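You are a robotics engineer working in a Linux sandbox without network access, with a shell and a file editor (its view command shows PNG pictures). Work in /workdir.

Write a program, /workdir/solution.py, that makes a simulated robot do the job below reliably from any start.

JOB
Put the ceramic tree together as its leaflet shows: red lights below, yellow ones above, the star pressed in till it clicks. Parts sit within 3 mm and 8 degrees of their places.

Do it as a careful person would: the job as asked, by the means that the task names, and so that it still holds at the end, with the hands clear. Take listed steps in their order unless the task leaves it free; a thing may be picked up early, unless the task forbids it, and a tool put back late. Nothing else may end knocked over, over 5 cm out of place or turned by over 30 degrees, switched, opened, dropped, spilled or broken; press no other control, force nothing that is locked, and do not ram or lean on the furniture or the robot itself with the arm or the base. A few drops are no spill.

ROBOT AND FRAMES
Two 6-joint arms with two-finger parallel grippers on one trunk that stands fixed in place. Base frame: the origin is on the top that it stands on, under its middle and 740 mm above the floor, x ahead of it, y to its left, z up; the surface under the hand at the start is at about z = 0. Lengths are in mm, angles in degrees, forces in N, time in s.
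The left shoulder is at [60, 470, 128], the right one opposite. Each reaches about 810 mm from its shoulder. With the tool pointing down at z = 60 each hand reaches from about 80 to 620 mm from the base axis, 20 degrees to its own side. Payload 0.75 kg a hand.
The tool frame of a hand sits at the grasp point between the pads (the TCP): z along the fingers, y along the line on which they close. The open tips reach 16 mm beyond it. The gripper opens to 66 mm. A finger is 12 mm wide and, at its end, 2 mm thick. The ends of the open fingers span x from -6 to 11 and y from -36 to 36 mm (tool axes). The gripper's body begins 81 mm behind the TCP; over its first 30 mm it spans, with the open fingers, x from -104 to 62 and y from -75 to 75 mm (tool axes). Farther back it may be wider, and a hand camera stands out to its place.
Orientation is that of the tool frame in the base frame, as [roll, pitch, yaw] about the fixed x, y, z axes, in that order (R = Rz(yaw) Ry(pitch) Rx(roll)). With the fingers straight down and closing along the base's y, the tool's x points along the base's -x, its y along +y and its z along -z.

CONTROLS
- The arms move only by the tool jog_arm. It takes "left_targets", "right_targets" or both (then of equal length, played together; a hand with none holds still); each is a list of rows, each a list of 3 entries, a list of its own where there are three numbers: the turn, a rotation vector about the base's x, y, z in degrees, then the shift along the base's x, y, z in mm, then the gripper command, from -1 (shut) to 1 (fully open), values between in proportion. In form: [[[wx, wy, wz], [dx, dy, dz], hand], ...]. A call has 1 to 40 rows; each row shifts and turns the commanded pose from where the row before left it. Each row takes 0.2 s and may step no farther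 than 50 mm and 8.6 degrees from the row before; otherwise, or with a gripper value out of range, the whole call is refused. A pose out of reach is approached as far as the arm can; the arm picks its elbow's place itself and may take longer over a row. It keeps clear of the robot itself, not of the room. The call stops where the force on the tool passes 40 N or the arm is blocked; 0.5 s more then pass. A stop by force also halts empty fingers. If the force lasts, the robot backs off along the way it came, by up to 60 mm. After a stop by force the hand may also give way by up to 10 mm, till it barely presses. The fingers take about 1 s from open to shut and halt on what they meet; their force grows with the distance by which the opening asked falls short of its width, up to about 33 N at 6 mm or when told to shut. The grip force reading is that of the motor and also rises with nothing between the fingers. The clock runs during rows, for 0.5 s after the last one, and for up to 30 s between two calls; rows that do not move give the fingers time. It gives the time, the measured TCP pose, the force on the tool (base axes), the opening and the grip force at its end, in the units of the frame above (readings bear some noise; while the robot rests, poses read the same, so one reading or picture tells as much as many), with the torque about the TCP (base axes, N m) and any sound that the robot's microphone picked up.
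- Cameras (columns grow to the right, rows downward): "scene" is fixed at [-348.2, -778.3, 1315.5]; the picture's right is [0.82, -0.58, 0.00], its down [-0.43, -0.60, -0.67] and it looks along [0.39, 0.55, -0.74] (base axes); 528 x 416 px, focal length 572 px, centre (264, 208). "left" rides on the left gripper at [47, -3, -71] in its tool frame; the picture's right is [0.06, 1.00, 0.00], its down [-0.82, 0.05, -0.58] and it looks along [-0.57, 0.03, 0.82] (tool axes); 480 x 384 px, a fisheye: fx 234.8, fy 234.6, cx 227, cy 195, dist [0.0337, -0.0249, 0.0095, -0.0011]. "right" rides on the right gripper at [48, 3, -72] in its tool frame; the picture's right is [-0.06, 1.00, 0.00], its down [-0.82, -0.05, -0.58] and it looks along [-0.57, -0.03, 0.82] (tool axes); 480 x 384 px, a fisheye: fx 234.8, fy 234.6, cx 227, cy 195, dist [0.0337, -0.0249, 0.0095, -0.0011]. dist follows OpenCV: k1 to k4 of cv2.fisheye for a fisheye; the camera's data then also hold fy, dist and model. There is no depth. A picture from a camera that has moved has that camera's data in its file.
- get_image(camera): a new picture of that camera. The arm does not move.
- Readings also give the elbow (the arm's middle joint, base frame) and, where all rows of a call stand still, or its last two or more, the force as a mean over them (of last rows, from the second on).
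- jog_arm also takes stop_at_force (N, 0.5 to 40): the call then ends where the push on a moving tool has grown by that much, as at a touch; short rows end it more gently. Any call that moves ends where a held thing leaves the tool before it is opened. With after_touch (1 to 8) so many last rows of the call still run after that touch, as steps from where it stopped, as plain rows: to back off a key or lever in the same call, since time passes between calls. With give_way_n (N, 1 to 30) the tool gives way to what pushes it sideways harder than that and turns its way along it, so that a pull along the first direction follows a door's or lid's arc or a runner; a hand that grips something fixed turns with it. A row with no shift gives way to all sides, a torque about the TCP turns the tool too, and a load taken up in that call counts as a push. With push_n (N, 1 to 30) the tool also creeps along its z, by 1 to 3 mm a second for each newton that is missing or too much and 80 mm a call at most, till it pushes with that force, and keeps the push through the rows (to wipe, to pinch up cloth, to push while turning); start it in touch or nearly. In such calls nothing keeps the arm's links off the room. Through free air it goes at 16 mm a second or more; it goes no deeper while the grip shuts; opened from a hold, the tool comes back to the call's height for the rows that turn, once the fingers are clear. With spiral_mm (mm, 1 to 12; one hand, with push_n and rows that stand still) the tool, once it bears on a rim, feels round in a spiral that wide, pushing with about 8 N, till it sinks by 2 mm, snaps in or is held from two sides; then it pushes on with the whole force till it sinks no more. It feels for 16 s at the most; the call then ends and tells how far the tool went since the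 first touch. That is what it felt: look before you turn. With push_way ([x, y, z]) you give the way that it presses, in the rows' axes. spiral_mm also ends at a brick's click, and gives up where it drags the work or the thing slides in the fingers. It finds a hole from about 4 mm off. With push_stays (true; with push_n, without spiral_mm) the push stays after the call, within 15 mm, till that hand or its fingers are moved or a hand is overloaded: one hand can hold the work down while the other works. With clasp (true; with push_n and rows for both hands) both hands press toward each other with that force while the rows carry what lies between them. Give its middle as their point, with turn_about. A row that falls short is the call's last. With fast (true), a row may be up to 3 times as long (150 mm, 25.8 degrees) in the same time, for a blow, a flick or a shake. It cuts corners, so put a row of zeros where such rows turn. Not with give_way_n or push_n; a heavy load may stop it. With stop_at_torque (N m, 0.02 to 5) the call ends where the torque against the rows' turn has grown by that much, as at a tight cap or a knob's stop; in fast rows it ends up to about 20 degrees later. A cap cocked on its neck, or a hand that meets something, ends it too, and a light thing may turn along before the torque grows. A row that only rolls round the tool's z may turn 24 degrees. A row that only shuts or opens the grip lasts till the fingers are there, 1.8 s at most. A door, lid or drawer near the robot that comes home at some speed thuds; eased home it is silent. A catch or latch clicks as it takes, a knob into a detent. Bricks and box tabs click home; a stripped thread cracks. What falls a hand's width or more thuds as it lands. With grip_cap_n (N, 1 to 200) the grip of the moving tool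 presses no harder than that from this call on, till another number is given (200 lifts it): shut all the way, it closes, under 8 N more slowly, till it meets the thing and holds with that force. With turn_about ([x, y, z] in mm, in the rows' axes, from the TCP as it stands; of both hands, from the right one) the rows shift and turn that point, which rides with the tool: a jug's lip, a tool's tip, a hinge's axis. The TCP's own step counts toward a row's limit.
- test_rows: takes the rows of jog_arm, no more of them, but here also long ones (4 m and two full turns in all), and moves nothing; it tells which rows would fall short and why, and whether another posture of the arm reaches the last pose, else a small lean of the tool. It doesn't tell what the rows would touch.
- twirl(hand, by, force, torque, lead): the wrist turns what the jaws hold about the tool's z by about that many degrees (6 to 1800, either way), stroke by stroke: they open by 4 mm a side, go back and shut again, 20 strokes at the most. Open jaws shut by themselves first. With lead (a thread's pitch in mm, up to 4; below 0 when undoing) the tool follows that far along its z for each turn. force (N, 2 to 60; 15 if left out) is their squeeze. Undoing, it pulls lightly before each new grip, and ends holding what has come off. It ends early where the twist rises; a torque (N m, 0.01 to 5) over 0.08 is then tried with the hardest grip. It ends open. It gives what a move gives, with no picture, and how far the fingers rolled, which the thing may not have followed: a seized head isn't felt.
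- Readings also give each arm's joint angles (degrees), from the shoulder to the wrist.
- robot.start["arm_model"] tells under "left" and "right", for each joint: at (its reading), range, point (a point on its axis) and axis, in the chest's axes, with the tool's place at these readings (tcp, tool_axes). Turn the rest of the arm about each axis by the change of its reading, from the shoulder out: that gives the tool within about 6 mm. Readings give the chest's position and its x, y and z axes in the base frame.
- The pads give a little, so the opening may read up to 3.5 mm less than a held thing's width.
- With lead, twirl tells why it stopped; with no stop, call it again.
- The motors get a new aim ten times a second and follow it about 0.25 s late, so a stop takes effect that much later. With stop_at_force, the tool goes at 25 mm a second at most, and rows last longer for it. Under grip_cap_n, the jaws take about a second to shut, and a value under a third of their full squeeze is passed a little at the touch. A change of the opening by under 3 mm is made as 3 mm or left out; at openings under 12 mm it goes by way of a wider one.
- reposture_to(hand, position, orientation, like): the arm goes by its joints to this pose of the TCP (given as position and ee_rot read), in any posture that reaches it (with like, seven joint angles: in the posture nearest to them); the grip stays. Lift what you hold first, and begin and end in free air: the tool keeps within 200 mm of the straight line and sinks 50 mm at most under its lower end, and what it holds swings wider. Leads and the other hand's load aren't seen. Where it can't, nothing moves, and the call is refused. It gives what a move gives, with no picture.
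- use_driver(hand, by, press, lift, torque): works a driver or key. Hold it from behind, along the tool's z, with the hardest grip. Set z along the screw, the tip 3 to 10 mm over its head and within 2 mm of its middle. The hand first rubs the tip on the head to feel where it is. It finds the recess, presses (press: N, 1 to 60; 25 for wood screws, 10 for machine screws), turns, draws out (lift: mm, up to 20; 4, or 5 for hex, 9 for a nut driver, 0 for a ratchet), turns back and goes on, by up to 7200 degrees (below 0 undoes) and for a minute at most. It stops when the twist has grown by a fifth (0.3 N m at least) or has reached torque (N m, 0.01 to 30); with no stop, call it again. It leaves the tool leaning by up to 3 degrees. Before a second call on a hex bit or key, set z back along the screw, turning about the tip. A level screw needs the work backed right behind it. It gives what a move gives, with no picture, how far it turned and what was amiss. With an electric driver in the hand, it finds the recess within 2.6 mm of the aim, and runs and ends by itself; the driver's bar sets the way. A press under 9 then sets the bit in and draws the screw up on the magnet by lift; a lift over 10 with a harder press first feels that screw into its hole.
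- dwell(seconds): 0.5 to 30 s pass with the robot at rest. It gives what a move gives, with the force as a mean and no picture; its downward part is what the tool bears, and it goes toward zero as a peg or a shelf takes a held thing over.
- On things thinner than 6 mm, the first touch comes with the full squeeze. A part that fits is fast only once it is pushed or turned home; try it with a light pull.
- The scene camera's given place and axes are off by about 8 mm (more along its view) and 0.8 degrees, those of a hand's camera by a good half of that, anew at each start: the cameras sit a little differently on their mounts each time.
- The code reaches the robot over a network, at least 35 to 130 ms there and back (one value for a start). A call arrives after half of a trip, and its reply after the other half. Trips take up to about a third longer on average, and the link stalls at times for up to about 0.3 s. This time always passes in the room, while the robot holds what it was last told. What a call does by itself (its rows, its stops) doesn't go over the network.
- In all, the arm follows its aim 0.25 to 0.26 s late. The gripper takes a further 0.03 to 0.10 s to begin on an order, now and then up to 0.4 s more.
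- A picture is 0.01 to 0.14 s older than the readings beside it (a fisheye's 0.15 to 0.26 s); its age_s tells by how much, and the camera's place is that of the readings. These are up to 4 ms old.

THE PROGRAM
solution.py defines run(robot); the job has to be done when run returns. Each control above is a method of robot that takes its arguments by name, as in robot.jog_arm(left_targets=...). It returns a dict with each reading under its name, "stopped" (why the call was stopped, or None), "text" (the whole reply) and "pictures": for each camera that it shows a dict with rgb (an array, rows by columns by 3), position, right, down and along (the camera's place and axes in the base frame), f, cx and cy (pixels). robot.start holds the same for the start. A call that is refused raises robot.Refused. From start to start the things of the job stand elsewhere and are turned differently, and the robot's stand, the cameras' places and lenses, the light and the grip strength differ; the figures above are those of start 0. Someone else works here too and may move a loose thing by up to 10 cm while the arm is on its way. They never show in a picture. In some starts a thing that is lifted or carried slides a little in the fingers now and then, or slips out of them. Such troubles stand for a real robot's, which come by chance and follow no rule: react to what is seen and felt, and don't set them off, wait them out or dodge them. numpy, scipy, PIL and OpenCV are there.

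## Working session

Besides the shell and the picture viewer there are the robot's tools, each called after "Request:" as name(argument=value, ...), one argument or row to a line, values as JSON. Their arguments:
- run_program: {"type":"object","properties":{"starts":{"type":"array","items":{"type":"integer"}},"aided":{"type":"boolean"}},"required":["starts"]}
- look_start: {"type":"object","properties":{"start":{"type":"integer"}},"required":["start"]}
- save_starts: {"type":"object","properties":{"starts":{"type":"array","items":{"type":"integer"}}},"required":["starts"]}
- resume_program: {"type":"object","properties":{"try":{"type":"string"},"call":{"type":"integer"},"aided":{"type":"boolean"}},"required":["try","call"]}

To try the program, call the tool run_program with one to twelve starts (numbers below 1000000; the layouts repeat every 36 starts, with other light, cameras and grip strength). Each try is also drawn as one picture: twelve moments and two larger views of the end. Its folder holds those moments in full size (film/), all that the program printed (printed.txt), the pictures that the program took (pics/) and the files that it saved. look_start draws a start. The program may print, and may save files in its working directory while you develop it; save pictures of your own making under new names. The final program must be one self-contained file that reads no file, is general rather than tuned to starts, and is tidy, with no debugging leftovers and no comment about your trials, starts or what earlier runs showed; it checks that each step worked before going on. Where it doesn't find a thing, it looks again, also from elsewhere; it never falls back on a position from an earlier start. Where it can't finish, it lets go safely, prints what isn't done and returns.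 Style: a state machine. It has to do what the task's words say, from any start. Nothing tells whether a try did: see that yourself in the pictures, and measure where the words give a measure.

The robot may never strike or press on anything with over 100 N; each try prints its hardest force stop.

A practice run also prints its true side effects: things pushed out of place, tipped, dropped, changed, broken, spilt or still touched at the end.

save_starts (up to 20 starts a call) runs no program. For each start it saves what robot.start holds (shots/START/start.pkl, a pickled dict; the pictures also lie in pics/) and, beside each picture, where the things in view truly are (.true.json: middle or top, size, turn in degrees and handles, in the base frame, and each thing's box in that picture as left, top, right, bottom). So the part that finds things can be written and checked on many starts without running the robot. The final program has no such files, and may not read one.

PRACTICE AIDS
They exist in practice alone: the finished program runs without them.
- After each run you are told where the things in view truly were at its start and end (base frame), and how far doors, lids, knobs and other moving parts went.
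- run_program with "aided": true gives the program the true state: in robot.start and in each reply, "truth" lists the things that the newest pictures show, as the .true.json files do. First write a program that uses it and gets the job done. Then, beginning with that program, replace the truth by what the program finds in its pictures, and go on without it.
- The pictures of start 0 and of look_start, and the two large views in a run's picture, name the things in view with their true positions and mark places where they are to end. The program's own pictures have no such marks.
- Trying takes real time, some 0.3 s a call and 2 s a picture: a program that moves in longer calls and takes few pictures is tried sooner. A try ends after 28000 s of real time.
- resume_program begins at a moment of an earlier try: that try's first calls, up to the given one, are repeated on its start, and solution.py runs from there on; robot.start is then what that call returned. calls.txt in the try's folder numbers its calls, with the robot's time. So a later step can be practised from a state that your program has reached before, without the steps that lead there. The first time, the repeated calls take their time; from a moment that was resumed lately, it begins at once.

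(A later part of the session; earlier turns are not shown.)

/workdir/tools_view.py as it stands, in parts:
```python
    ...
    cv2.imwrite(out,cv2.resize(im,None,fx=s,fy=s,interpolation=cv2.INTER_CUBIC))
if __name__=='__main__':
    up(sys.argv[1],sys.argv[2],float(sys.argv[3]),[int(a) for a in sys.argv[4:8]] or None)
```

View /workdir/tmp/a.png

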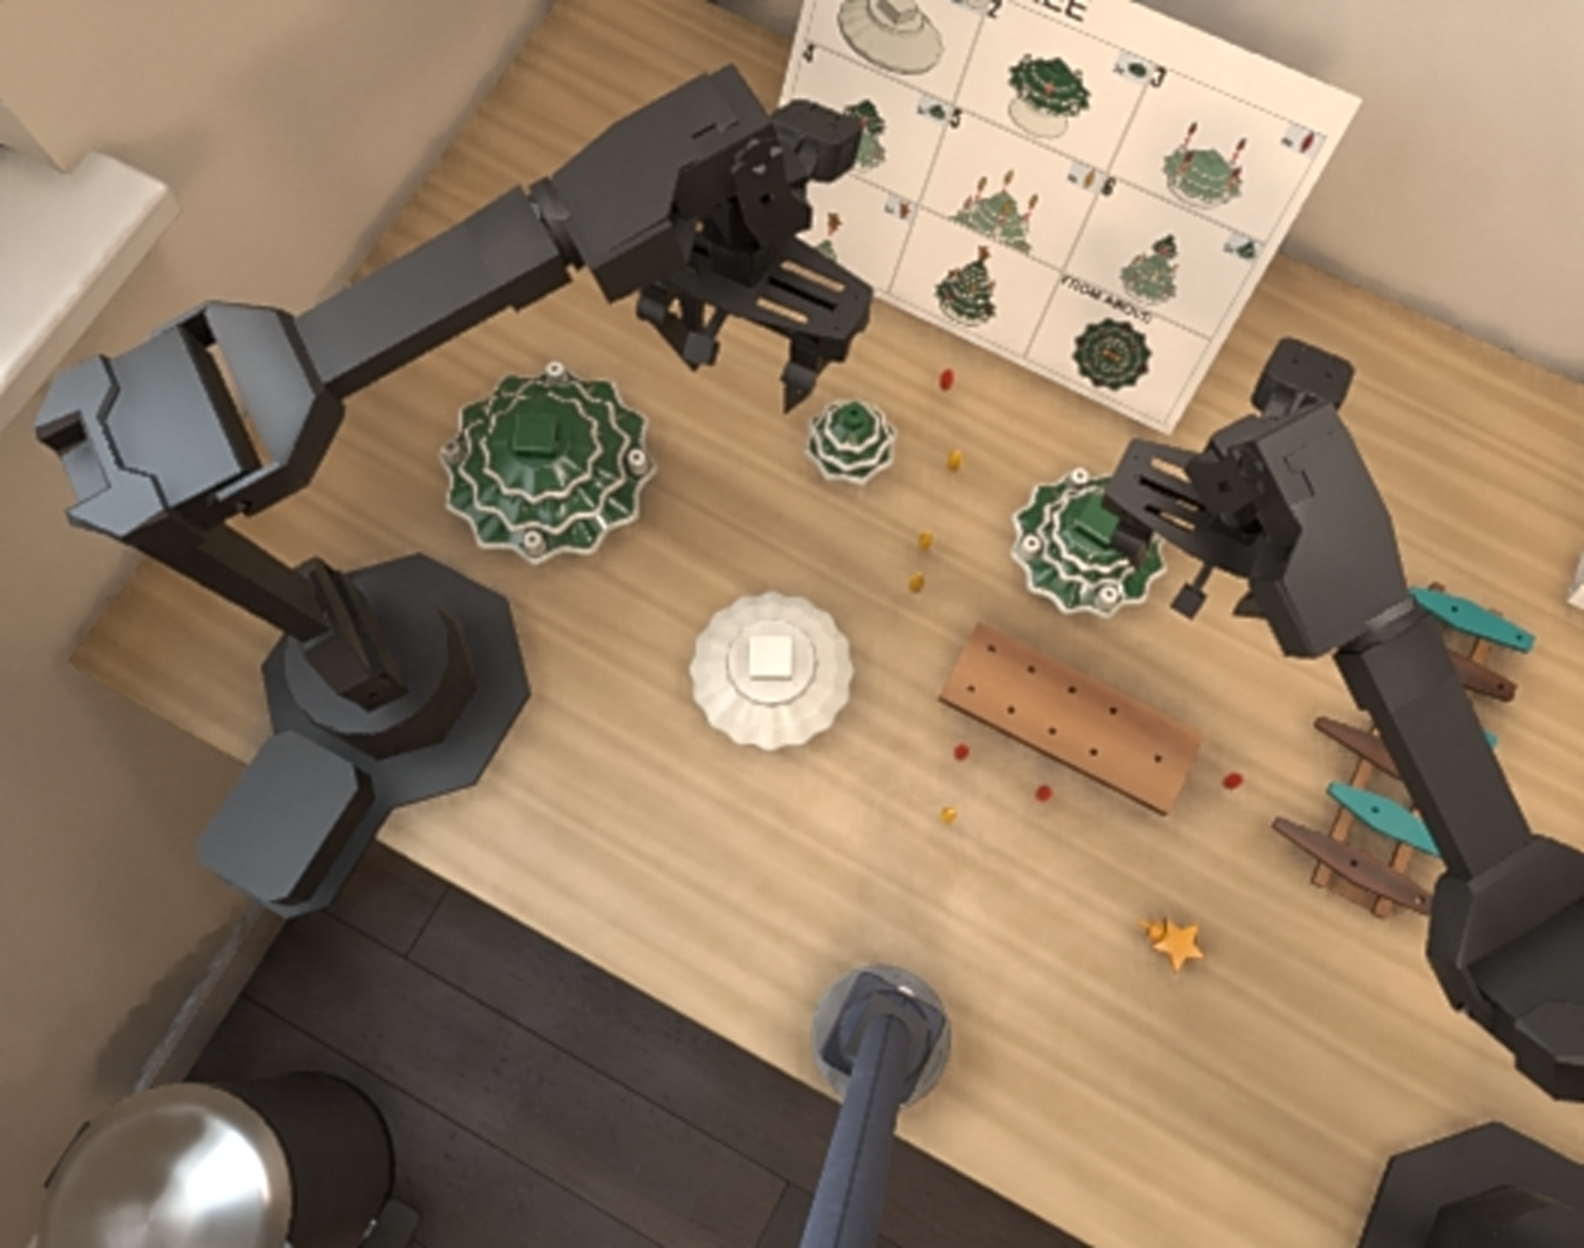

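View /workdir/tmp/b.png

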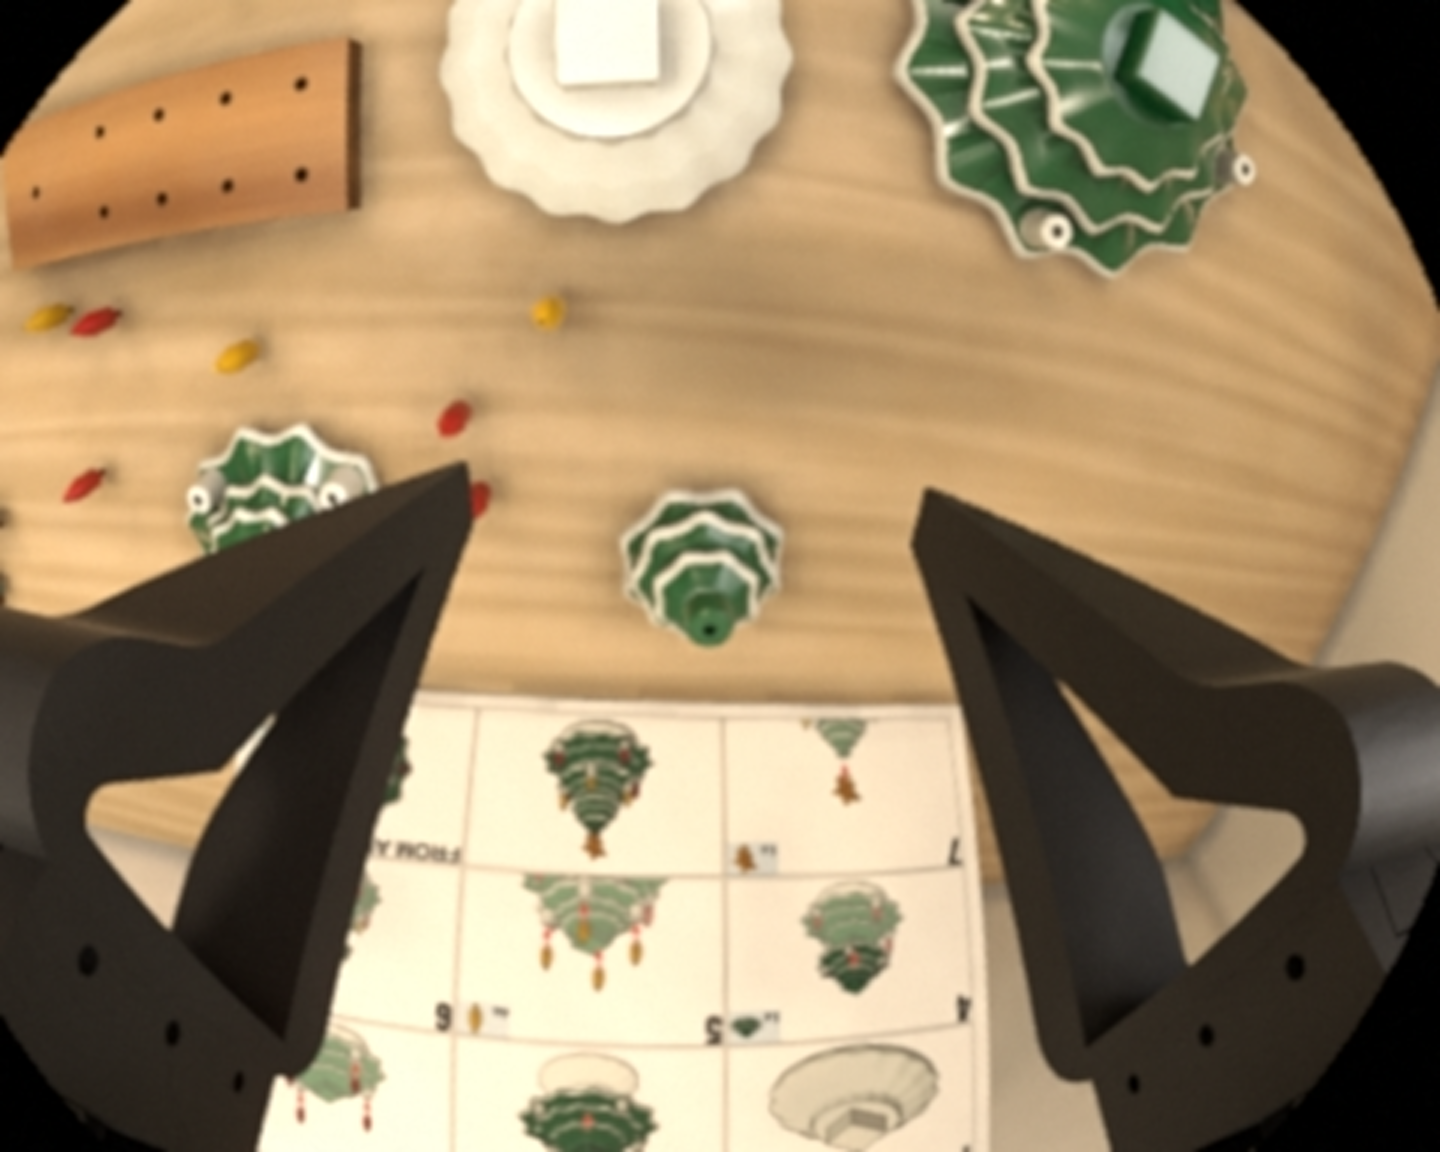

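View /workdir/tmp/c.png

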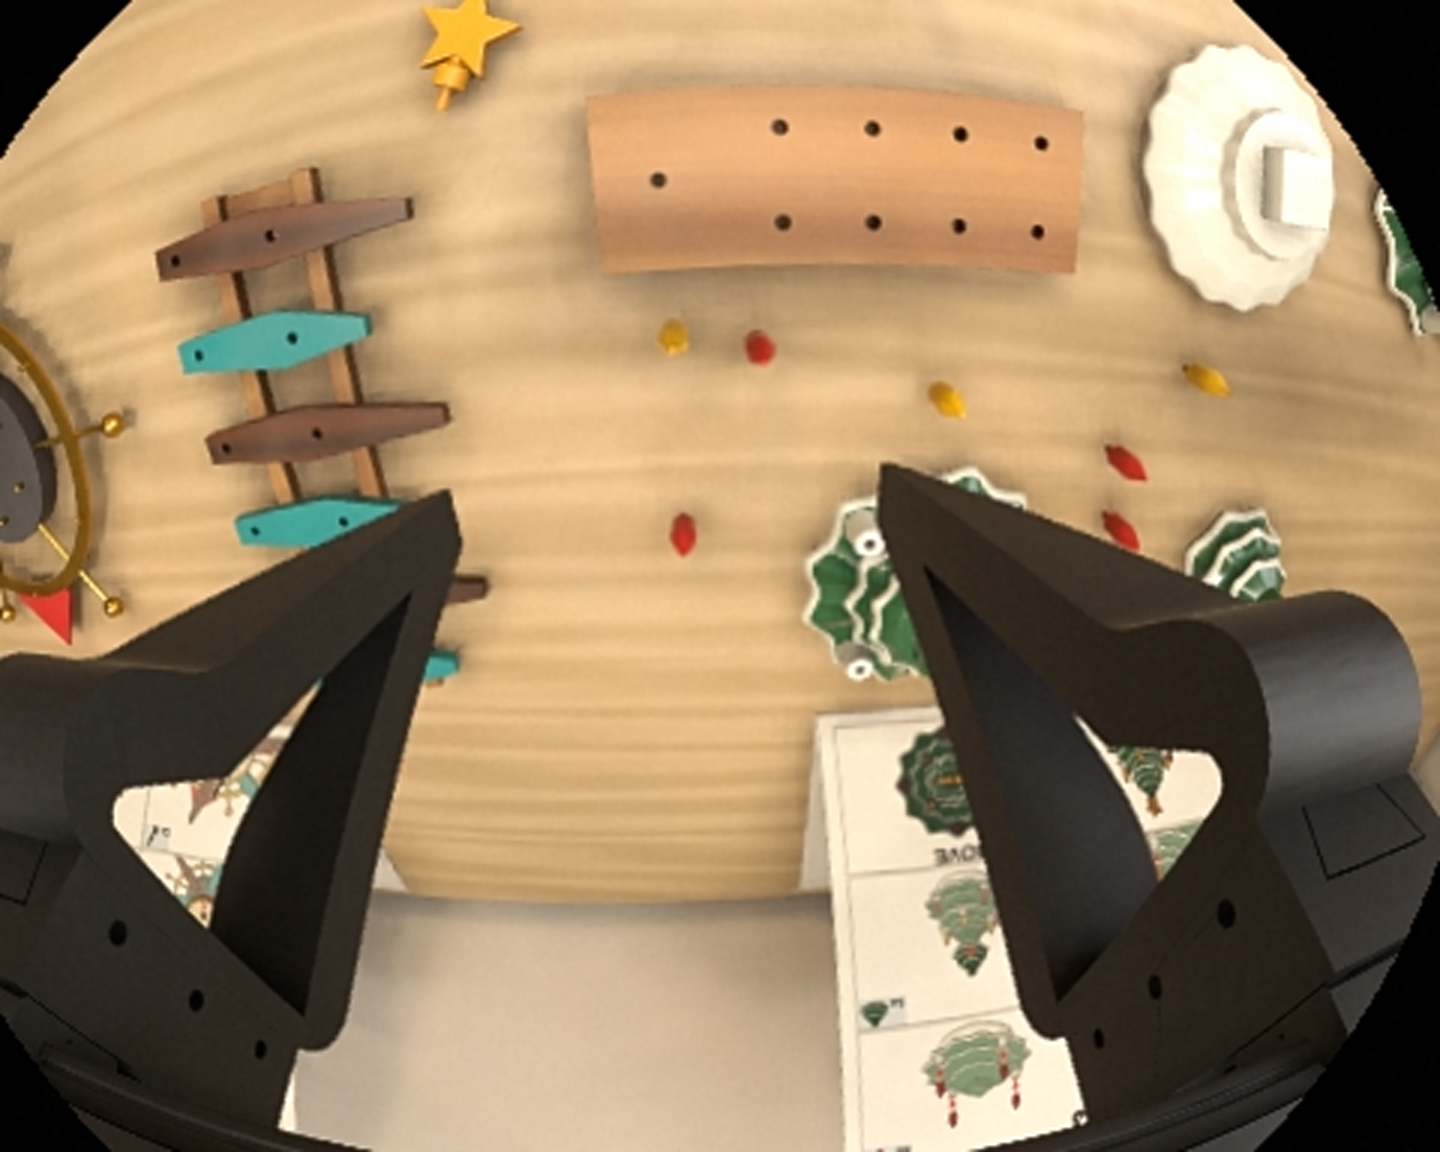

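```bash
cd /workdir; cat > summ.py <<'E'
import json,pickle,numpy as np
for s in range(36):
    th=[]
    for c in ('scene','left','right'):
        for t in json.load(open(f'shots/{s}/pics/000_{c}.true.json'))['things']:
            if not any(u['name']==t['name'] and u['centre']==t['centre'] for u in th): th.append(t)
    d=pickle.load(open(f'shots/{s}/start.pkl','rb'))
    print('==',s,'cam',d['pictures']['scene']['position'],d['pictures']['scene']['f'],'L',d['left_position'],'R',d['right_position'])
    o=[]
    for t in th:
        n=t['name']
        if 'ray' in n: continue
        n=n.replace(' tree tier','').replace(' peg light','').replace('tree ','')
        o.append(f"{n}({t['centre'][0]:.0f},{t['centre'][1]:.0f},{t['centre'][2]:.0f};y{t['yaw']:.0f}"+(f",t{t['tilt']}" if t['tilt'] else '')+")")
    print('  ',' '.join(o))
E
python3 summ.py
```

```text
== 0 cam [-348.2 -778.3 1315.5] 571.5 L [364.8, 201.2, 220.3] R [339.6, -94.8, 218.9]
   base(267,178,26;y-175) large(236,376,33;y165) red(445,-100,19;y-40) red(415,118,19;y44) red(453,125,19;y-145) red(360,-64,19;y163) medium(487,23,31;y-89) yellow(198,6,19;y15) yellow(369,158,19;y91) yellow(354,-98,19;y-176) yellow(384,18,19;y27) small(487,228,30;y27) star(223,-173,6;y-113,t94) peg block(290,-25,8;y-90)
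== 1 cam [-21.8  59.2 998. ] 417.7 L [317.5, 271.7, 272.9] R [350.0, -44.3, 219.2]
   base(211,205,26;y-63) large(284,463,33;y115) red(221,39,19;y14) red(222,-32,19;y-149) red(511,194,19;y-45) red(301,-159,19;y-166) medium(436,23,31;y-8) yellow(171,27,19;y-13) yellow(330,134,19;y48) yellow(444,154,19;y66) yellow(368,144,19;y156) small(424,243,30;y-48) star(168,-167,6;y-1,t94) peg block(290,-25,8;y-90)
== 2 cam [ 132.5  315.2 1117.3] 461.9 L [385.8, 400.5, 263.7] R [289.0, -3.1, 218.0]
   base(314,270,26;y-89) large(449,541,33;y-18) red(382,115,19;y107) red(209,-141,19;y-157) red(203,231,19;y-174) medium(499,149,31;y-91) yellow(375,-3,19;y147) yellow(213,-47,19;y173) yellow(299,385,19;y-10) yellow(214,81,19;y46) small(476,329,30;y-76) star(486,15,6;y-49,t94) peg block(290,25,8;y-90)
== 3 cam [ -94.6  199.2 1020.2] 548.3 L [369.9, 192.8, 219.8] R [320.5, -147.8, 220.1]
   base(241,137,26;y-95) large(298,428,33;y170) red(272,32,19;y-42) red(163,-93,19;y-92) red(442,-228,19;y-78) red(356,135,19;y-20) medium(435,-100,31;y14) yellow(214,-97,19;y35) yellow(411,33,19;y76) yellow(348,184,19;y94) yellow(213,42,19;y-49) small(463,230,30;y172) star(185,-167,6;y-116,t94) peg block(290,-125,8;y-90)
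== 4 cam [ -96.4  211.2 1003.8] 494.8 L [350.6, 226.6, 220.5] R [344.6, -74.1, 218.9]
   base(191,209,26;y-17) large(274,418,33;y-86) red(393,131,19;y60) red(333,104,19;y-134) red(173,15,19;y135) red(489,92,19;y118) medium(377,4,31;y-103) yellow(487,223,19;y-156) yellow(115,-19,19;y-90) yellow(328,-193,19;y-14) yellow(325,-129,19;y-70) small(378,228,30;y-20) star(439,-151,6;y-4,t94) peg block(240,-75,8;y-90) leaflet(624,130,133;y-90)
== 5 cam [-160.4  158.6 1368.3] 571.5 L [297.6, 190.5, 291.5] R [333.2, -116.1, 218.9]
   base(236,128,26;y-80) large(260,372,33;y83) red(375,58,19;y177) red(110,99,19;y-173) red(223,-7,19;y-120) medium(329,-155,31;y-98) yellow(280,29,19;y-81) yellow(119,7,19;y-107) yellow(432,-47,19;y-21) yellow(316,-8,19;y155) small(390,202,30;y-73) star(377,0,6;y97,t94) peg block(190,-125,8;y-90)
== 6 cam [  19.8  191.5 1186.4] 446.1 L [324.4, 496.5, 337.3] R [395.5, -469.9, 202.9]
   base(270,264,26;y175) large(280,537,33;y-79) red(336,138,19;y106) red(155,146,19;y-142) red(324,15,19;y-110) red(457,16,19;y152) medium(434,115,31;y-102) yellow(104,115,19;y-98) yellow(129,315,19;y-142) yellow(336,-67,19;y69) small(450,400,30;y85) star(30,99,6;y116,t94) clock back(315,-480,28;y-90) clock leaflet(624,-510,133;y-90)
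== 7 cam [ -43.8  107.4 1023.9] 492.0 L [336.2, 248.5, 262.6] R [350.9, -39.1, 220.2]
   base(203,213,26;y-131) large(258,484,33;y126) red(352,-211,19;y28) red(522,69,19;y-16) red(130,24,19;y-44) red(197,-224,19;y140) medium(460,-54,31;y-61) yellow(469,131,19;y-94) yellow(401,134,19;y-1) yellow(324,89,19;y122) yellow(185,38,19;y89) small(477,276,30;y-170) star(341,149,6;y95,t94) peg block(290,-75,8;y-90)
== 8 cam [ -40.9  312.  1391.8] 571.5 L [320.0, 150.2, 274.3] R [338.3, -99.3, 218.4]
   base(380,145,26;y-86) large(396,434,33;y-166) red(542,137,19;y-81) red(218,-112,19;y-124) red(181,-36,19;y132) red(387,-154,19;y86) medium(431,-17,31;y178) yellow(213,191,19;y15) yellow(221,-191,19;y65) yellow(212,105,19;y-166) yellow(502,87,19;y-26) small(507,225,30;y-99) star(483,-156,6;y3,t94) peg block(290,-75,8;y-90)
== 9 cam [  90.3 -111.  1065.1] 377.2 L [337.6, 100.4, 218.6] R [317.2, -154.1, 220.0]
   base(335,100,26;y-90) large(238,376,33;y73) red(490,156,19;y-43) red(159,-149,19;y-137) red(456,129,19;y14) red(153,-57,19;y8) medium(451,-148,31;y58) yellow(474,45,19;y-15) yellow(246,103,19;y86) yellow(213,41,19;y-87) small(490,252,30;y127) star(340,-15,6;y99,t94) peg block(290,-125,8;y-90)
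== 10 cam [ -49.3   35.8 1368. ] 571.5 L [332.4, 315.0, 313.1] R [347.1, -64.1, 218.0]
   base(291,136,26;y-94) large(365,350,33;y88) red(149,66,19;y-47) red(140,215,19;y73) red(342,34,19;y-149) red(185,94,19;y158) medium(391,-62,31;y-89) yellow(91,9,19;y-19) yellow(125,3,19;y143) yellow(171,197,19;y-175) yellow(434,77,19;y53) small(430,157,30;y-62) star(349,-195,6;y-141,t94) peg block(240,-75,8;y-90)
== 11 cam [ 153.9  277.2 1023.3] 471.2 L [295.1, 296.8, 336.7] R [289.2, -1.3, 217.9]
   base(286,254,26;y-90) large(267,445,33;y166) red(378,130,19;y18) red(500,212,19;y-164) red(198,151,19;y-34) red(444,-4,19;y-171) medium(468,107,31;y-92) yellow(502,-57,19;y10) yellow(492,3,19;y74) yellow(217,-38,19;y40) yellow(217,94,19;y-153) small(471,390,30;y-45) star(386,-80,6;y89,t94) peg block(290,25,8;y-90)
== 12 cam [  95.4 -213.7 1116.4] 476.4 L [313.9, 277.1, 313.7] R [395.5, -469.3, 203.4]
   base(320,245,26;y-89) large(236,443,33;y5) red(171,187,19;y-95) red(470,248,19;y174) red(260,142,19;y143) red(463,-65,19;y152) medium(466,71,31;y-104) yellow(464,203,19;y24) yellow(146,99,19;y-1) yellow(338,-170,19;y-178) yellow(385,-132,19;y-162) small(457,319,30;y77) star(152,2,6;y127,t94) clock back(365,-530,28;y-90)
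== 13 cam [  71.4 -100.2  997. ] 507.1 L [269.2, 230.2, 322.3] R [288.9, 6.6, 217.1]
   base(301,250,26;y-96) large(351,490,33;y69) red(181,-25,19;y-29) red(171,222,19;y-156) red(393,-93,19;y-32) red(407,157,19;y19) medium(464,3,31;y6) yellow(491,303,19;y37) yellow(358,-17,19;y-137) yellow(452,-109,19;y141) yellow(329,-202,19;y9) small(440,238,30;y-176) star(127,76,6;y85,t94) peg block(290,-25,8;y-90)
== 14 cam [  56.6   44.7 1016.2] 398.7 L [288.2, 11.8, 219.0] R [322.0, -267.0, 270.4]
   base(210,74,26;y-105) large(197,263,33;y-91) red(340,-135,19;y-27) red(109,-107,19;y60) red(322,45,19;y5) red(342,10,19;y159) medium(444,-101,31;y-164) yellow(344,118,19;y-78) yellow(504,85,19;y-145) yellow(175,-75,19;y-158) yellow(431,153,19;y-163) small(353,199,30;y-88) star(298,-271,6;y150,t94) peg block(290,-125,8;y-90)
== 15 cam [-108.   188.7 1161.2] 520.9 L [280.0, 380.5, 330.0] R [395.5, -469.9, 203.0]
   base(190,296,26;y54) large(267,540,33;y155) red(356,308,19;y112) red(108,72,19;y178) red(373,270,19;y14) red(66,63,19;y-26) medium(488,68,31;y-76) yellow(280,171,19;y-9) yellow(447,237,19;y89) yellow(217,-33,19;y-174) yellow(306,211,19;y-47) small(467,429,30;y-77) star(372,88,6;y164,t94) clock back(365,-480,28;y-90) clock leaflet(674,-510,133;y-90)
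== 16 cam [ -57.  -149.  1117.9] 411.5 L [389.3, 429.0, 254.7] R [395.6, -469.0, 203.5]
   base(231,168,26;y-87) large(256,488,33;y-50) red(363,-27,19;y-154) red(378,270,19;y-56) red(303,295,19;y23) red(284,-155,19;y-112) medium(469,129,31;y-43) yellow(328,109,19;y-38) yellow(298,326,19;y-95) yellow(444,0,19;y64) small(505,461,30;y-109) star(368,-107,6;y-69,t94) clock back(365,-530,28;y-90)
== 17 cam [  68.2    2.1 1156.9] 407.0 L [349.7, 419.9, 275.1] R [395.5, -469.9, 203.5]
   base(222,298,26;y-101) large(293,536,33;y0) red(362,159,19;y-177) medium(460,87,31;y166) yellow(352,5,19;y142) yellow(355,111,19;y102) yellow(458,-62,19;y-47) small(488,420,30;y-157) star(350,218,6;y151,t94) clock back(365,-480,28;y-90) clock leaflet(674,-510,133;y-90) clock dial(445,-715,7;y-115)
== 18 cam [  15.9   87.1 1207.3] 395.5 L [319.9, 413.8, 308.3] R [394.5, -469.2, 203.4]
   base(245,282,26;y126) large(244,608,33;y-82) red(186,60,19;y-132) red(423,332,19;y-68) red(499,4,19;y53) medium(453,132,31;y13) yellow(379,407,19;y-151) yellow(390,-20,19;y102) yellow(374,273,19;y-178) small(475,417,30;y-76) star(170,134,6;y-95,t94) clock back(365,-430,28;y-90) clock dial(445,-665,7;y-115) clock leaflet(674,-460,133;y-90)
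== 19 cam [ -77.6   66.  1089. ] 420.9 L [365.8, 200.4, 220.2] R [337.0, -102.1, 219.1]
   base(439,193,26;y4) large(358,445,33;y122) red(494,-234,19;y-62) red(176,-141,19;y-121) red(333,-276,19;y-24) medium(428,-24,31;y-90) yellow(154,0,19;y-108) yellow(184,-182,19;y-131) yellow(451,-169,19;y150) yellow(550,-30,19;y-75) small(232,226,30;y-93) star(283,42,6;y150,t94) peg block(285,-111,8;y-89)
== 20 cam [ -13.2   -5.5 1252.2] 469.6 L [320.7, 407.5, 289.6] R [395.4, -469.7, 203.3]
   base(296,383,26;y105) large(183,657,33;y33) red(411,324,19;y115) red(111,252,19;y35) red(186,394,19;y44) red(275,-43,19;y-106) medium(404,159,31;y-20) yellow(468,440,19;y-50) yellow(202,255,19;y52) yellow(384,38,19;y15) small(433,528,30;y-72) star(319,-17,6;y126,t94) clock back(315,-380,28;y-90) clock dial(395,-615,7;y-115) clock leaflet(624,-410,133;y-90) leaflet(624,330,133;y-90)
== 21 cam [ -86.2   22.8 1018.6] 441.7 L [360.8, 209.1, 220.5] R [330.5, -122.5, 247.7]
   base(176,136,26;y-47) large(290,369,33;y-103) red(371,193,19;y-44) red(314,149,19;y172) red(426,158,19;y-170) red(432,-172,19;y169) medium(429,7,31;y3) yellow(326,100,19;y-154) yellow(363,-127,19;y98) yellow(202,-228,19;y49) yellow(475,133,19;y-60) small(496,250,30;y126) star(214,-84,6;y-85,t94) peg block(290,-75,8;y-90)
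== 22 cam [-302.9  128.4 1359.1] 571.5 L [285.6, 209.1, 319.4] R [345.7, -70.5, 219.6]
   base(262,144,26;y84) large(269,416,33;y118) red(143,169,19;y-136) red(219,257,19;y100) red(272,41,19;y145) red(172,25,19;y-81) medium(369,-161,31;y-25) yellow(218,-123,25;y85) yellow(141,94,19;y-144) yellow(236,-267,19;y101) small(393,146,30;y-78) star(336,-37,6;y91,t94) peg block(199,-131,8;y-90) leaflet(574,80,133;y-90)
== 23 cam [ 125.7  -35.  1091. ] 371.2 L [325.8, 134.8, 260.9] R [329.8, -125.1, 257.6]
   base(351,133,26;y-78) large(272,329,33;y176) red(482,116,19;y-131) red(129,-225,19;y84) red(213,186,19;y-27) red(361,-2,19;y-97) medium(471,-90,31;y34) yellow(498,-250,19;y-47) yellow(489,154,19;y79) yellow(93,-39,19;y-120) yellow(146,91,19;y-20) small(489,282,30;y-126) star(223,115,6;y132,t94) peg block(290,-125,8;y-90)
== 24 cam [ -45.8 -102.5 1007.6] 368.9 L [340.7, 241.9, 250.8] R [346.8, -67.1, 218.9]
   base(313,174,26;y-114) large(372,428,33;y21) red(433,89,19;y-2) red(155,86,19;y-177) red(390,-168,19;y-79) red(387,-234,19;y51) medium(455,-42,31;y-33) yellow(496,129,19;y-5) yellow(162,6,19;y-131) yellow(185,64,19;y61) small(489,233,30;y24) star(108,24,6;y-18,t94) peg block(290,-125,8;y-90)
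== 25 cam [  90.1  159.  1064.5] 547.8 L [390.4, 310.5, 219.1] R [351.9, -32.9, 217.7]
   base(262,217,26;y-100) large(308,564,33;y97) red(190,387,19;y-90) red(335,19,19;y-21) red(318,-52,19;y114) red(407,-7,19;y124) medium(433,100,31;y101) yellow(303,76,19;y-78) yellow(101,-48,19;y44) yellow(370,239,19;y22) yellow(261,-102,19;y167) small(454,347,30;y174) star(128,-132,6;y141,t94) peg block(240,25,8;y-90) leaflet(624,230,133;y-90)
== 26 cam [-235.4  191.7 1307.6] 571.5 L [357.2, 216.0, 219.7] R [344.8, -72.4, 218.1]
   base(346,71,26;y-86) large(266,359,33;y-14) red(209,-66,19;y126) red(191,163,19;y6) red(199,11,19;y-1) red(268,-258,19;y-75) medium(440,-146,31;y-162) yellow(384,191,19;y88) yellow(435,172,19;y-179) yellow(265,187,19;y160) yellow(497,111,19;y-159) small(459,268,30;y-154) star(136,58,6;y71,t94) peg block(290,-125,8;y-90) leaflet(669,27,133;y-89)
== 27 cam [ 170.1   18.2 1030.4] 471.6 L [320.8, 147.4, 244.4] R [275.3, -87.9, 273.8]
   base(198,113,26;y-145) large(232,330,33;y167) red(282,-244,19;y152) red(451,139,19;y148) red(151,-30,19;y133) red(354,160,19;y-96) medium(469,-92,31;y23) yellow(542,131,19;y-62) yellow(85,-85,19;y35) yellow(441,17,19;y-150) yellow(337,36,19;y-55) small(505,299,30;y113) star(374,-60,6;y-115,t94) peg block(299,-102,8;y-90) leaflet(671,66,133;y-90)
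== 28 cam [  -6.5 -287.8  853.5] 510.4 L [315.0, 158.9, 241.9] R [337.8, -102.1, 219.4]
   base(319,193,26;y103) large(395,459,33;y-86) red(229,-104,19;y-20) red(361,-160,19;y14) red(366,-218,19;y67) red(445,-21,19;y-57) medium(486,80,31;y80) yellow(106,-73,19;y69) yellow(197,233,19;y-40) yellow(281,54,19;y83) yellow(503,-24,19;y-134) small(471,292,30;y59) star(386,-34,6;y-14,t94) peg block(290,-75,8;y-90)
== 29 cam [ -55.6  360.4 1044.9] 565.8 L [345.5, 318.6, 304.3] R [286.1, -34.4, 218.8]
   base(266,290,26;y80) large(402,575,33;y-49) red(193,-6,19;y-176) red(519,185,19;y132) red(141,115,19;y6) red(208,58,19;y-26) medium(465,74,31;y-159) yellow(463,224,19;y-128) yellow(268,153,19;y34) yellow(320,162,19;y69) yellow(387,-32,19;y56) small(417,349,30;y-15) star(443,-99,6;y145,t94) peg block(290,25,8;y-90)
== 30 cam [ 127.9  184.9 1057.2] 474.6 L [321.6, 145.0, 220.1] R [316.2, -155.9, 263.3]
   base(236,205,26;y-133) large(311,472,33;y-150) red(157,24,19;y-21) red(408,-94,19;y15) red(161,73,19;y-155) red(336,25,19;y15) medium(438,40,31;y-109) yellow(379,187,19;y111) yellow(266,87,19;y-151) yellow(410,-136,19;y-172) yellow(501,202,19;y-33) small(488,281,30;y-29) star(187,-183,6;y-17,t94) peg block(290,-25,8;y-90)
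== 31 cam [  82.8  167.3 1233.6] 451.1 L [300.3, 377.6, 246.1] R [395.4, -470.4, 203.0]
   base(377,267,26;y-85) large(245,630,33;y-9) red(211,61,19;y155) red(205,6,19;y75) red(228,220,19;y111) red(552,282,19;y87) medium(434,55,31;y-113) yellow(236,301,19;y-38) yellow(504,320,19;y100) yellow(514,198,19;y-22) yellow(184,363,19;y-141) small(422,480,30;y124) star(143,231,6;y-117,t94) clock back(365,-430,28;y-90) clock dial(445,-665,7;y-115) clock leaflet(674,-460,133;y-90)
== 32 cam [  95.8  133.7 1078.7] 562.7 L [399.3, 326.2, 261.3] R [349.8, -50.6, 218.8]
   base(263,136,26;y25) large(312,468,33;y100) red(257,-207,19;y51) red(373,135,19;y171) red(164,-163,19;y-175) red(85,100,19;y-99) medium(386,-47,31;y75) yellow(473,181,19;y-33) yellow(437,136,19;y-1) yellow(331,316,19;y167) yellow(456,70,19;y102) small(452,258,30;y-68) star(77,-195,6;y73,t94) peg block(240,-75,8;y-90)
== 33 cam [  25.1   -7.  1033.2] 373.8 L [348.3, 230.8, 220.8] R [341.5, -86.6, 219.2]
   base(393,201,26;y78) large(167,258,33;y110) red(380,96,19;y54) red(134,-138,19;y114) red(274,1,6;y-5,t89) red(352,-179,19;y31) medium(377,-18,31;y8) yellow(166,18,19;y20) yellow(284,121,19;y-160) yellow(304,-133,19;y-35) small(355,359,30;y-65) star(448,-133,6;y-102,t94) peg block(234,-122,8;y-95) leaflet(599,154,133;y-90)
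== 34 cam [ -48.9  -39.8 1380.5] 571.5 L [331.4, 120.1, 218.8] R [324.0, -139.3, 219.4]
   base(340,114,26;y-90) large(264,347,33;y9) red(186,112,19;y-84) red(221,93,19;y-133) red(567,-184,19;y-163) medium(452,-102,31;y-89) yellow(177,-204,19;y75) yellow(462,137,19;y121) yellow(465,-263,19;y52) yellow(361,-202,6;y91,t89) small(495,287,30;y56) star(124,-13,6;y-95,t94) peg block(290,-125,8;y-90)
== 35 cam [ -35.3 -231.9 1303.5] 571.5 L [335.9, 248.2, 220.8] R [334.1, -112.0, 218.3]
   base(297,126,26;y-101) large(264,351,33;y56) red(252,8,19;y-87) red(399,141,19;y-33) red(414,41,19;y67) red(427,-229,19;y-93) medium(464,-110,31;y89) yellow(379,-263,19;y-37) yellow(166,-212,19;y94) yellow(446,177,19;y104) yellow(166,-136,19;y-156) small(464,268,30;y153) star(351,-133,6;y134,t94) peg block(290,-125,8;y-90)
```

```bash
cd /workdir; cat > montage.py <<'E'
import sys,cv2,numpy as np
def montage(paths,out,cols,s=1.0,labels=None):
    ims=[]
    for i,p in enumerate(paths):
        im=cv2.imread(p) if isinstance(p,str) else p
        im=cv2.resize(im,None,fx=s,fy=s,interpolation=cv2.INTER_CUBIC if s>1 else cv2.INTER_AREA)
        lab=labels[i] if labels else (p.split('/')[1]+' '+p.split('/')[-1] if isinstance(p,str) else str(i))
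        cv2.putText(im,lab[-34:],(4,14),0,0.45,(0,255,255),1)
        ims.append(im)
    h=max(i.shape[0] for i in ims);w=max(i.shape[1] for i in ims)
    rows=(len(ims)+cols-1)//cols
    M=np.zeros((rows*h,cols*w,3),np.uint8)
    for k,i in enumerate(ims): M[k//cols*h:k//cols*h+i.shape[0],k%cols*w:k%cols*w+i.shape[1]]=i
    cv2.imwrite(out,M)
if __name__=='__main__':
    montage(sys.argv[4:],sys.argv[1],int(sys.argv[2]),float(sys.argv[3]))
E
python3 montage.py tmp/a.png 4 0.95 $(for i in 2 4 6 9 12 14 19 20 22 28 33 34; do echo shots/$i/pics/000_scene.png; done)
```

```text
(no output)
```

View /workdir/tmp/a.png

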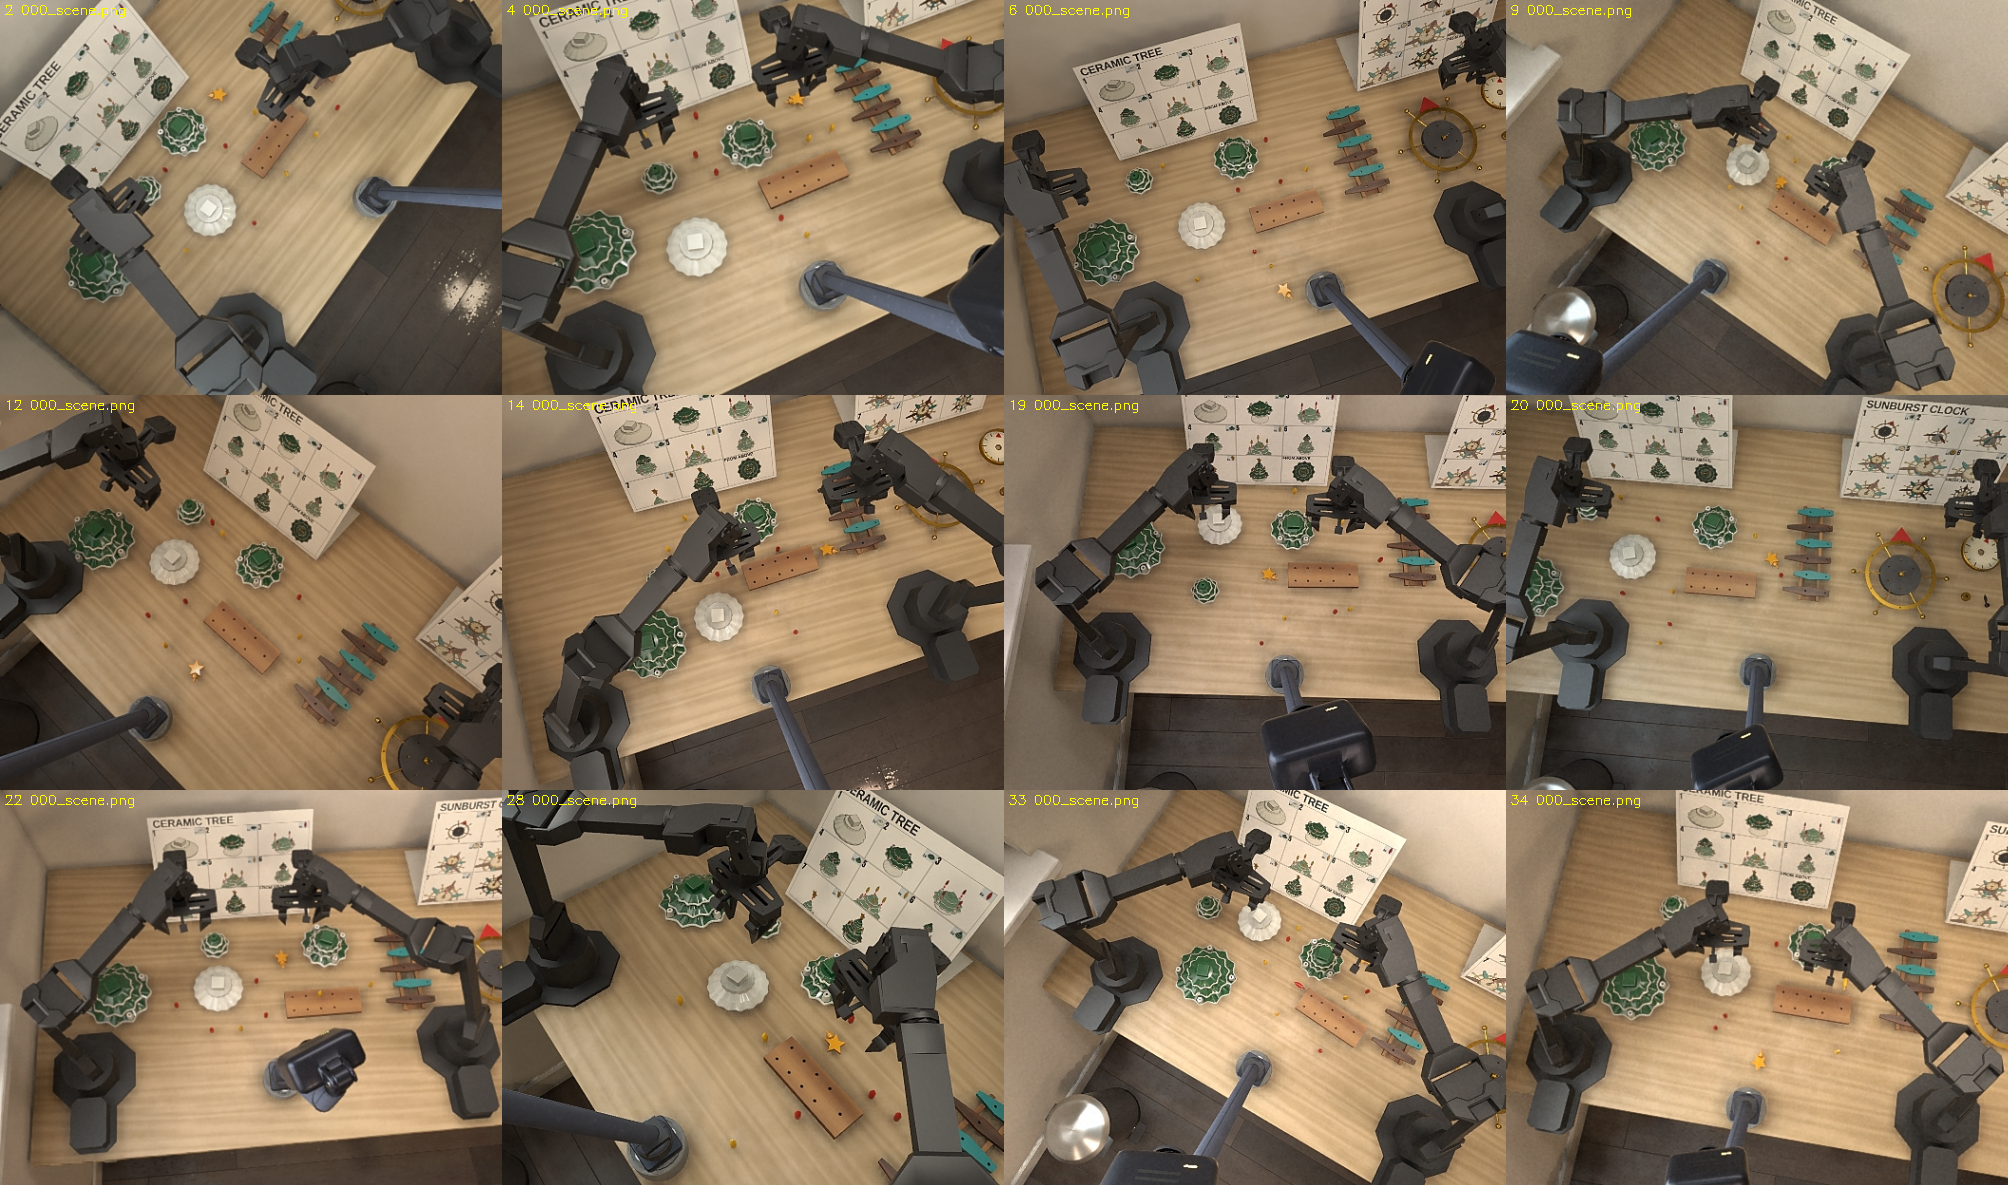

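```bash
cd /workdir; cat > lib0.py <<'E'
import numpy as np, pickle, time
from scipy.spatial.transform import Rotation as Rot
DOWN=np.diag([-1.,1,-1])
def Rz(a): return Rot.from_euler('z',a,degrees=True).as_matrix()
def Ry(a): return Rot.from_euler('y',a,degrees=True).as_matrix()
def Rx(a): return Rot.from_euler('x',a,degrees=True).as_matrix()
class X:
    def __init__(s,robot):
        s.r=robot; s.last=robot.start; s.g={'left':1.,'right':1.}; s.log=[]
    def pose(s,h):
        return np.array(s.last[h+'_position']),Rot.from_euler('xyz',s.last[h+'_ee_rot'],degrees=True).as_matrix()
    def call(s,name,**k):
        r=getattr(s.r,name)(**k)
        if 'left_position' in r: s.last=r
        s.log.append((name,k,r))
        return r
    def rel(s,h,d=(0,0,0),w=(0,0,0),g=None,step=30,hold=0,**k):
        d=np.array(d,float);w=np.array(w,float)
        if g is not None: s.g[h]=g
        n=int(max(1,np.ceil(np.linalg.norm(d)/step),np.ceil(np.linalg.norm(w)/7)))
        rows=[[list(w/n),list(d/n),s.g[h]]]*n+[[[0,0,0],[0,0,0],s.g[h]]]*hold
        return s.call('jog_arm',**{h+'_targets':rows},**k)
    def go(s,h,p,R=None,**k):
        p0,R0=s.pose(h)
        w=np.zeros(3) if R is None else Rot.from_matrix(R@R0.T).as_rotvec(degrees=True)
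        r=s.rel(h,np.array(p)-p0,w,**k)
        p1,R1=s.pose(h)
        print('go',h,np.round(p,1),'->',p1,'rot err',None if R is None else Rot.from_matrix(R1@R.T).as_rotvec(degrees=True).round(1),r['stopped'],r[h+'_wrist_force'],list(r.get('pictures',{})))
        return r
    def pic(s,c):
        return s.call('get_image',camera=c)
    def save(s): pickle.dump(s.log,open('log.pkl','wb'))
E
cat lib0.py > solution.py; cat >> solution.py <<'E'
def run(robot):
    x=X(robot)
    r=x.go('left',[400,130,250],Ry(-30)@DOWN)
    print(r['text']); print(r.keys())
    r=x.pic('left'); print(r['text']); print(r.keys())
    for y in (230,110,-10):
        x.go('left',[520,y,200],Ry(-30)@DOWN); x.pic('left')
        x.go('left',[500,y,110],Ry(-30)@DOWN); x.pic('left')
        x.go('left',[480,y,200],Ry(-30)@DOWN)
    x.go('left',[400,200,200],DOWN)
    for p in ([267,178,110],[236,376,130],[487,228,110],[369,158,60]):
        x.go('left',[p[0],p[1],200],DOWN)
        x.go('left',p,DOWN); x.pic('left')
        x.go('left',[p[0],p[1],200],DOWN)
    x.go('right',[223,-173,60],DOWN); x.pic('right')
    x.save()
E
```

```text
(no output)
```

Request:
run_program(
  starts=[0],
  aided=true,
)

```text
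start 0: the program ran to its end; ended at 41 s after 36 calls; force stops 0; side effects: none; picture: runs/004_start0/film.png
truly, at the start (base frame, mm): tree base middle [267.0, 178.0, 26.0], turned -175.0 degrees; large tree tier middle [236.0, 376.0, 33.0], turned 165.0 degrees; red peg light middle [445.0, -100.0, 19.0], turned -40.0 degrees; red peg light middle [415.0, 118.0, 19.0], turned 44.0 degrees; red peg light middle [453.0, 125.0, 19.0], turned -145.0 degrees; red peg light middle [360.0, -64.0, 19.0], turned 163.0 degrees; medium tree tier middle [487.0, 23.0, 31.0], turned -89.0 degrees; yellow peg light middle [198.0, 6.0, 19.0], turned 15.0 degrees; yellow peg light middle [369.0, 158.0, 19.0], turned 91.0 degrees; yellow peg light middle [354.0, -98.0, 19.0], turned -176.0 degrees; yellow peg light middle [384.0, 18.0, 19.0], turned 27.0 degrees; small tree tier middle [487.0, 228.0, 30.0], turned 27.0 degrees; star middle [223.0, -173.0, 6.0], turned -113.0 degrees; peg block middle [290.0, -25.0, 8.0], turned -90.0 degrees; long brown ray middle [379.0, -266.0, 14.0], turned 90.0 degrees; long brown ray middle [286.0, -266.0, 14.0], turned 88.0 degrees
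truly, at the end (base frame, mm): tree base middle [267.0, 178.0, 26.0], turned -175.0 degrees; large tree tier middle [236.0, 376.0, 33.0], turned 165.0 degrees; red peg light middle [445.0, -100.0, 19.0], turned -40.0 degrees; red peg light middle [415.0, 118.0, 19.0], turned 44.0 degrees; red peg light middle [453.0, 125.0, 19.0], turned -145.0 degrees; red peg light middle [360.0, -64.0, 19.0], turned 163.0 degrees; medium tree tier middle [487.0, 23.0, 31.0], turned -89.0 degrees; yellow peg light middle [198.0, 6.0, 19.0], turned 15.0 degrees; yellow peg light middle [369.0, 158.0, 19.0], turned 91.0 degrees; yellow peg light middle [354.0, -98.0, 19.0], turned -176.0 degrees; yellow peg light middle [384.0, 18.0, 19.0], turned 27.0 degrees; small tree tier middle [487.0, 228.0, 30.0], turned 27.0 degrees; star middle [223.0, -173.0, 6.0], turned -113.0 degrees; long brown ray middle [286.0, -266.0, 14.0], turned 88.0 degrees; short teal ray middle [332.0, -280.0, 14.0], turned 88.0 degrees; peg block middle [290.0, -25.0, 8.0], turned -90.0 degrees
on', 'right_ee_rot', 'right_wrist_force', 'right_moment', 'right_opening', 'right_finger_force', 'right_joint angles', 'right_elbow', "left joints allow a turn about the tool's z of", 'chest position', 'chest axes', 'truth', 'pictures'])
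taken
dict_keys(['stopped', 'text', 'taken', 'truth', 'pictures'])
go left [520 230 200] -> [519.3 232.  198.9] rot err [-0.2 -0.1  0.5] None [-3.3, 2.4, -0.8] []
go left [500 230 110] -> [502.8 228.8 114.7] rot err [-0.3 -0.6 -0.2] None [0.8, -0.8, 2.7] []
go left [480 230 200] -> [478.3 229.  184.2] rot err [ 1.   1.  -0.1] None [0.2, -0.2, -2.7] []
go left [520 110 200] -> [520.2 111.2 210.9] rot err [-0.5 -0.3 -0.3] None [-5.7, 5.5, -3.2] []
go left [500 110 110] -> [501.3 110.7 105.2] rot err [ 0.5 -0.   0. ] None [3.9, -5.6, 0.2] []
go left [480 110 200] -> [482.  108.4 188.7] rot err [0.9 0.4 0.2] None [-0.1, -1.6, -2.3] []
go left [520 -10 200] -> [503.5  36.7 208.1] rot err [-0.6 -0.7  0. ] None [-3.0, 3.3, -0.4] []
go left [500 -10 110] -> [498.   -8.6 109.5] rot err [-0.3 -0.  -0. ] None [-3.2, 3.9, -0.3] []
go left [480 -10 200] -> [498.   -8.4 106.9] rot err [ 0.   0.3 -0. ] None [0.9, 0.4, 0.1] []
go left [400 200 200] -> [401.7 197.7 201.8] rot err [-0.1 -0.2  0.6] None [5.7, -4.4, 0.5] []
go left [267 178 200] -> [268.5 179.  205. ] rot err [ 0.1 -0.1  0. ] None [2.8, -4.5, 2.3] []
go left [267 178 110] -> [264.9 180.1 118. ] rot err [-0.8 -0.7  0.1] None [1.0, -1.0, 1.8] []
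go left [267 178 200] -> [265.  179.6 186.1] rot err [ 1.2  0.7 -0. ] None [0.6, -1.2, -2.4] []
go left [236 376 200] -> [239.3 372.7 211.2] rot err [-1.1 -0.4  0.1] None [2.2, -1.4, 1.7] []
go left [236 376 130] -> [232.3 377.9 132.9] rot err [-0.5 -0.3 -0. ] None [0.8, 0.4, 2.9] []
go left [236 376 200] -> [235.3 377.5 192.3] rot err [ 0.4  0.8 -0. ] None [0.9, 0.1, -2.0] []
go left [487 228 200] -> [487.8 227.7 200. ] rot err [ 0.3 -0.1 -0.1] None [-5.6, 4.4, -3.4] []
go left [487 228 110] -> [487.8 227.  111.3] rot err [ 0.2 -0.2 -0.2] None [2.3, -2.0, 1.4] []
go left [487 228 200] -> [486.9 227.6 191.7] rot err [ 0.2  0.7 -0.2] None [-2.7, 0.9, -1.4] []
go left [369 158 200] -> [371.7 157.9 202.9] rot err [ 0.   0.2 -0.1] None [6.0, -5.1, 2.1] []
go left [369 158  60] -> [368.2 159.6  72. ] rot err [-0.9 -0.9  0.4] None [0.9, -0.5, 1.3] []
go left [369 158 200] -> [369.8 158.5 183.6] rot err [1.4 0.8 0.2] None [-0.1, 0.2, -2.3] []
go right [ 223 -173   60] -> [ 220.5 -175.1   60.7] rot err [-0.2 -0.   0.2] None [2.3, 4.9, -0.9] []
```

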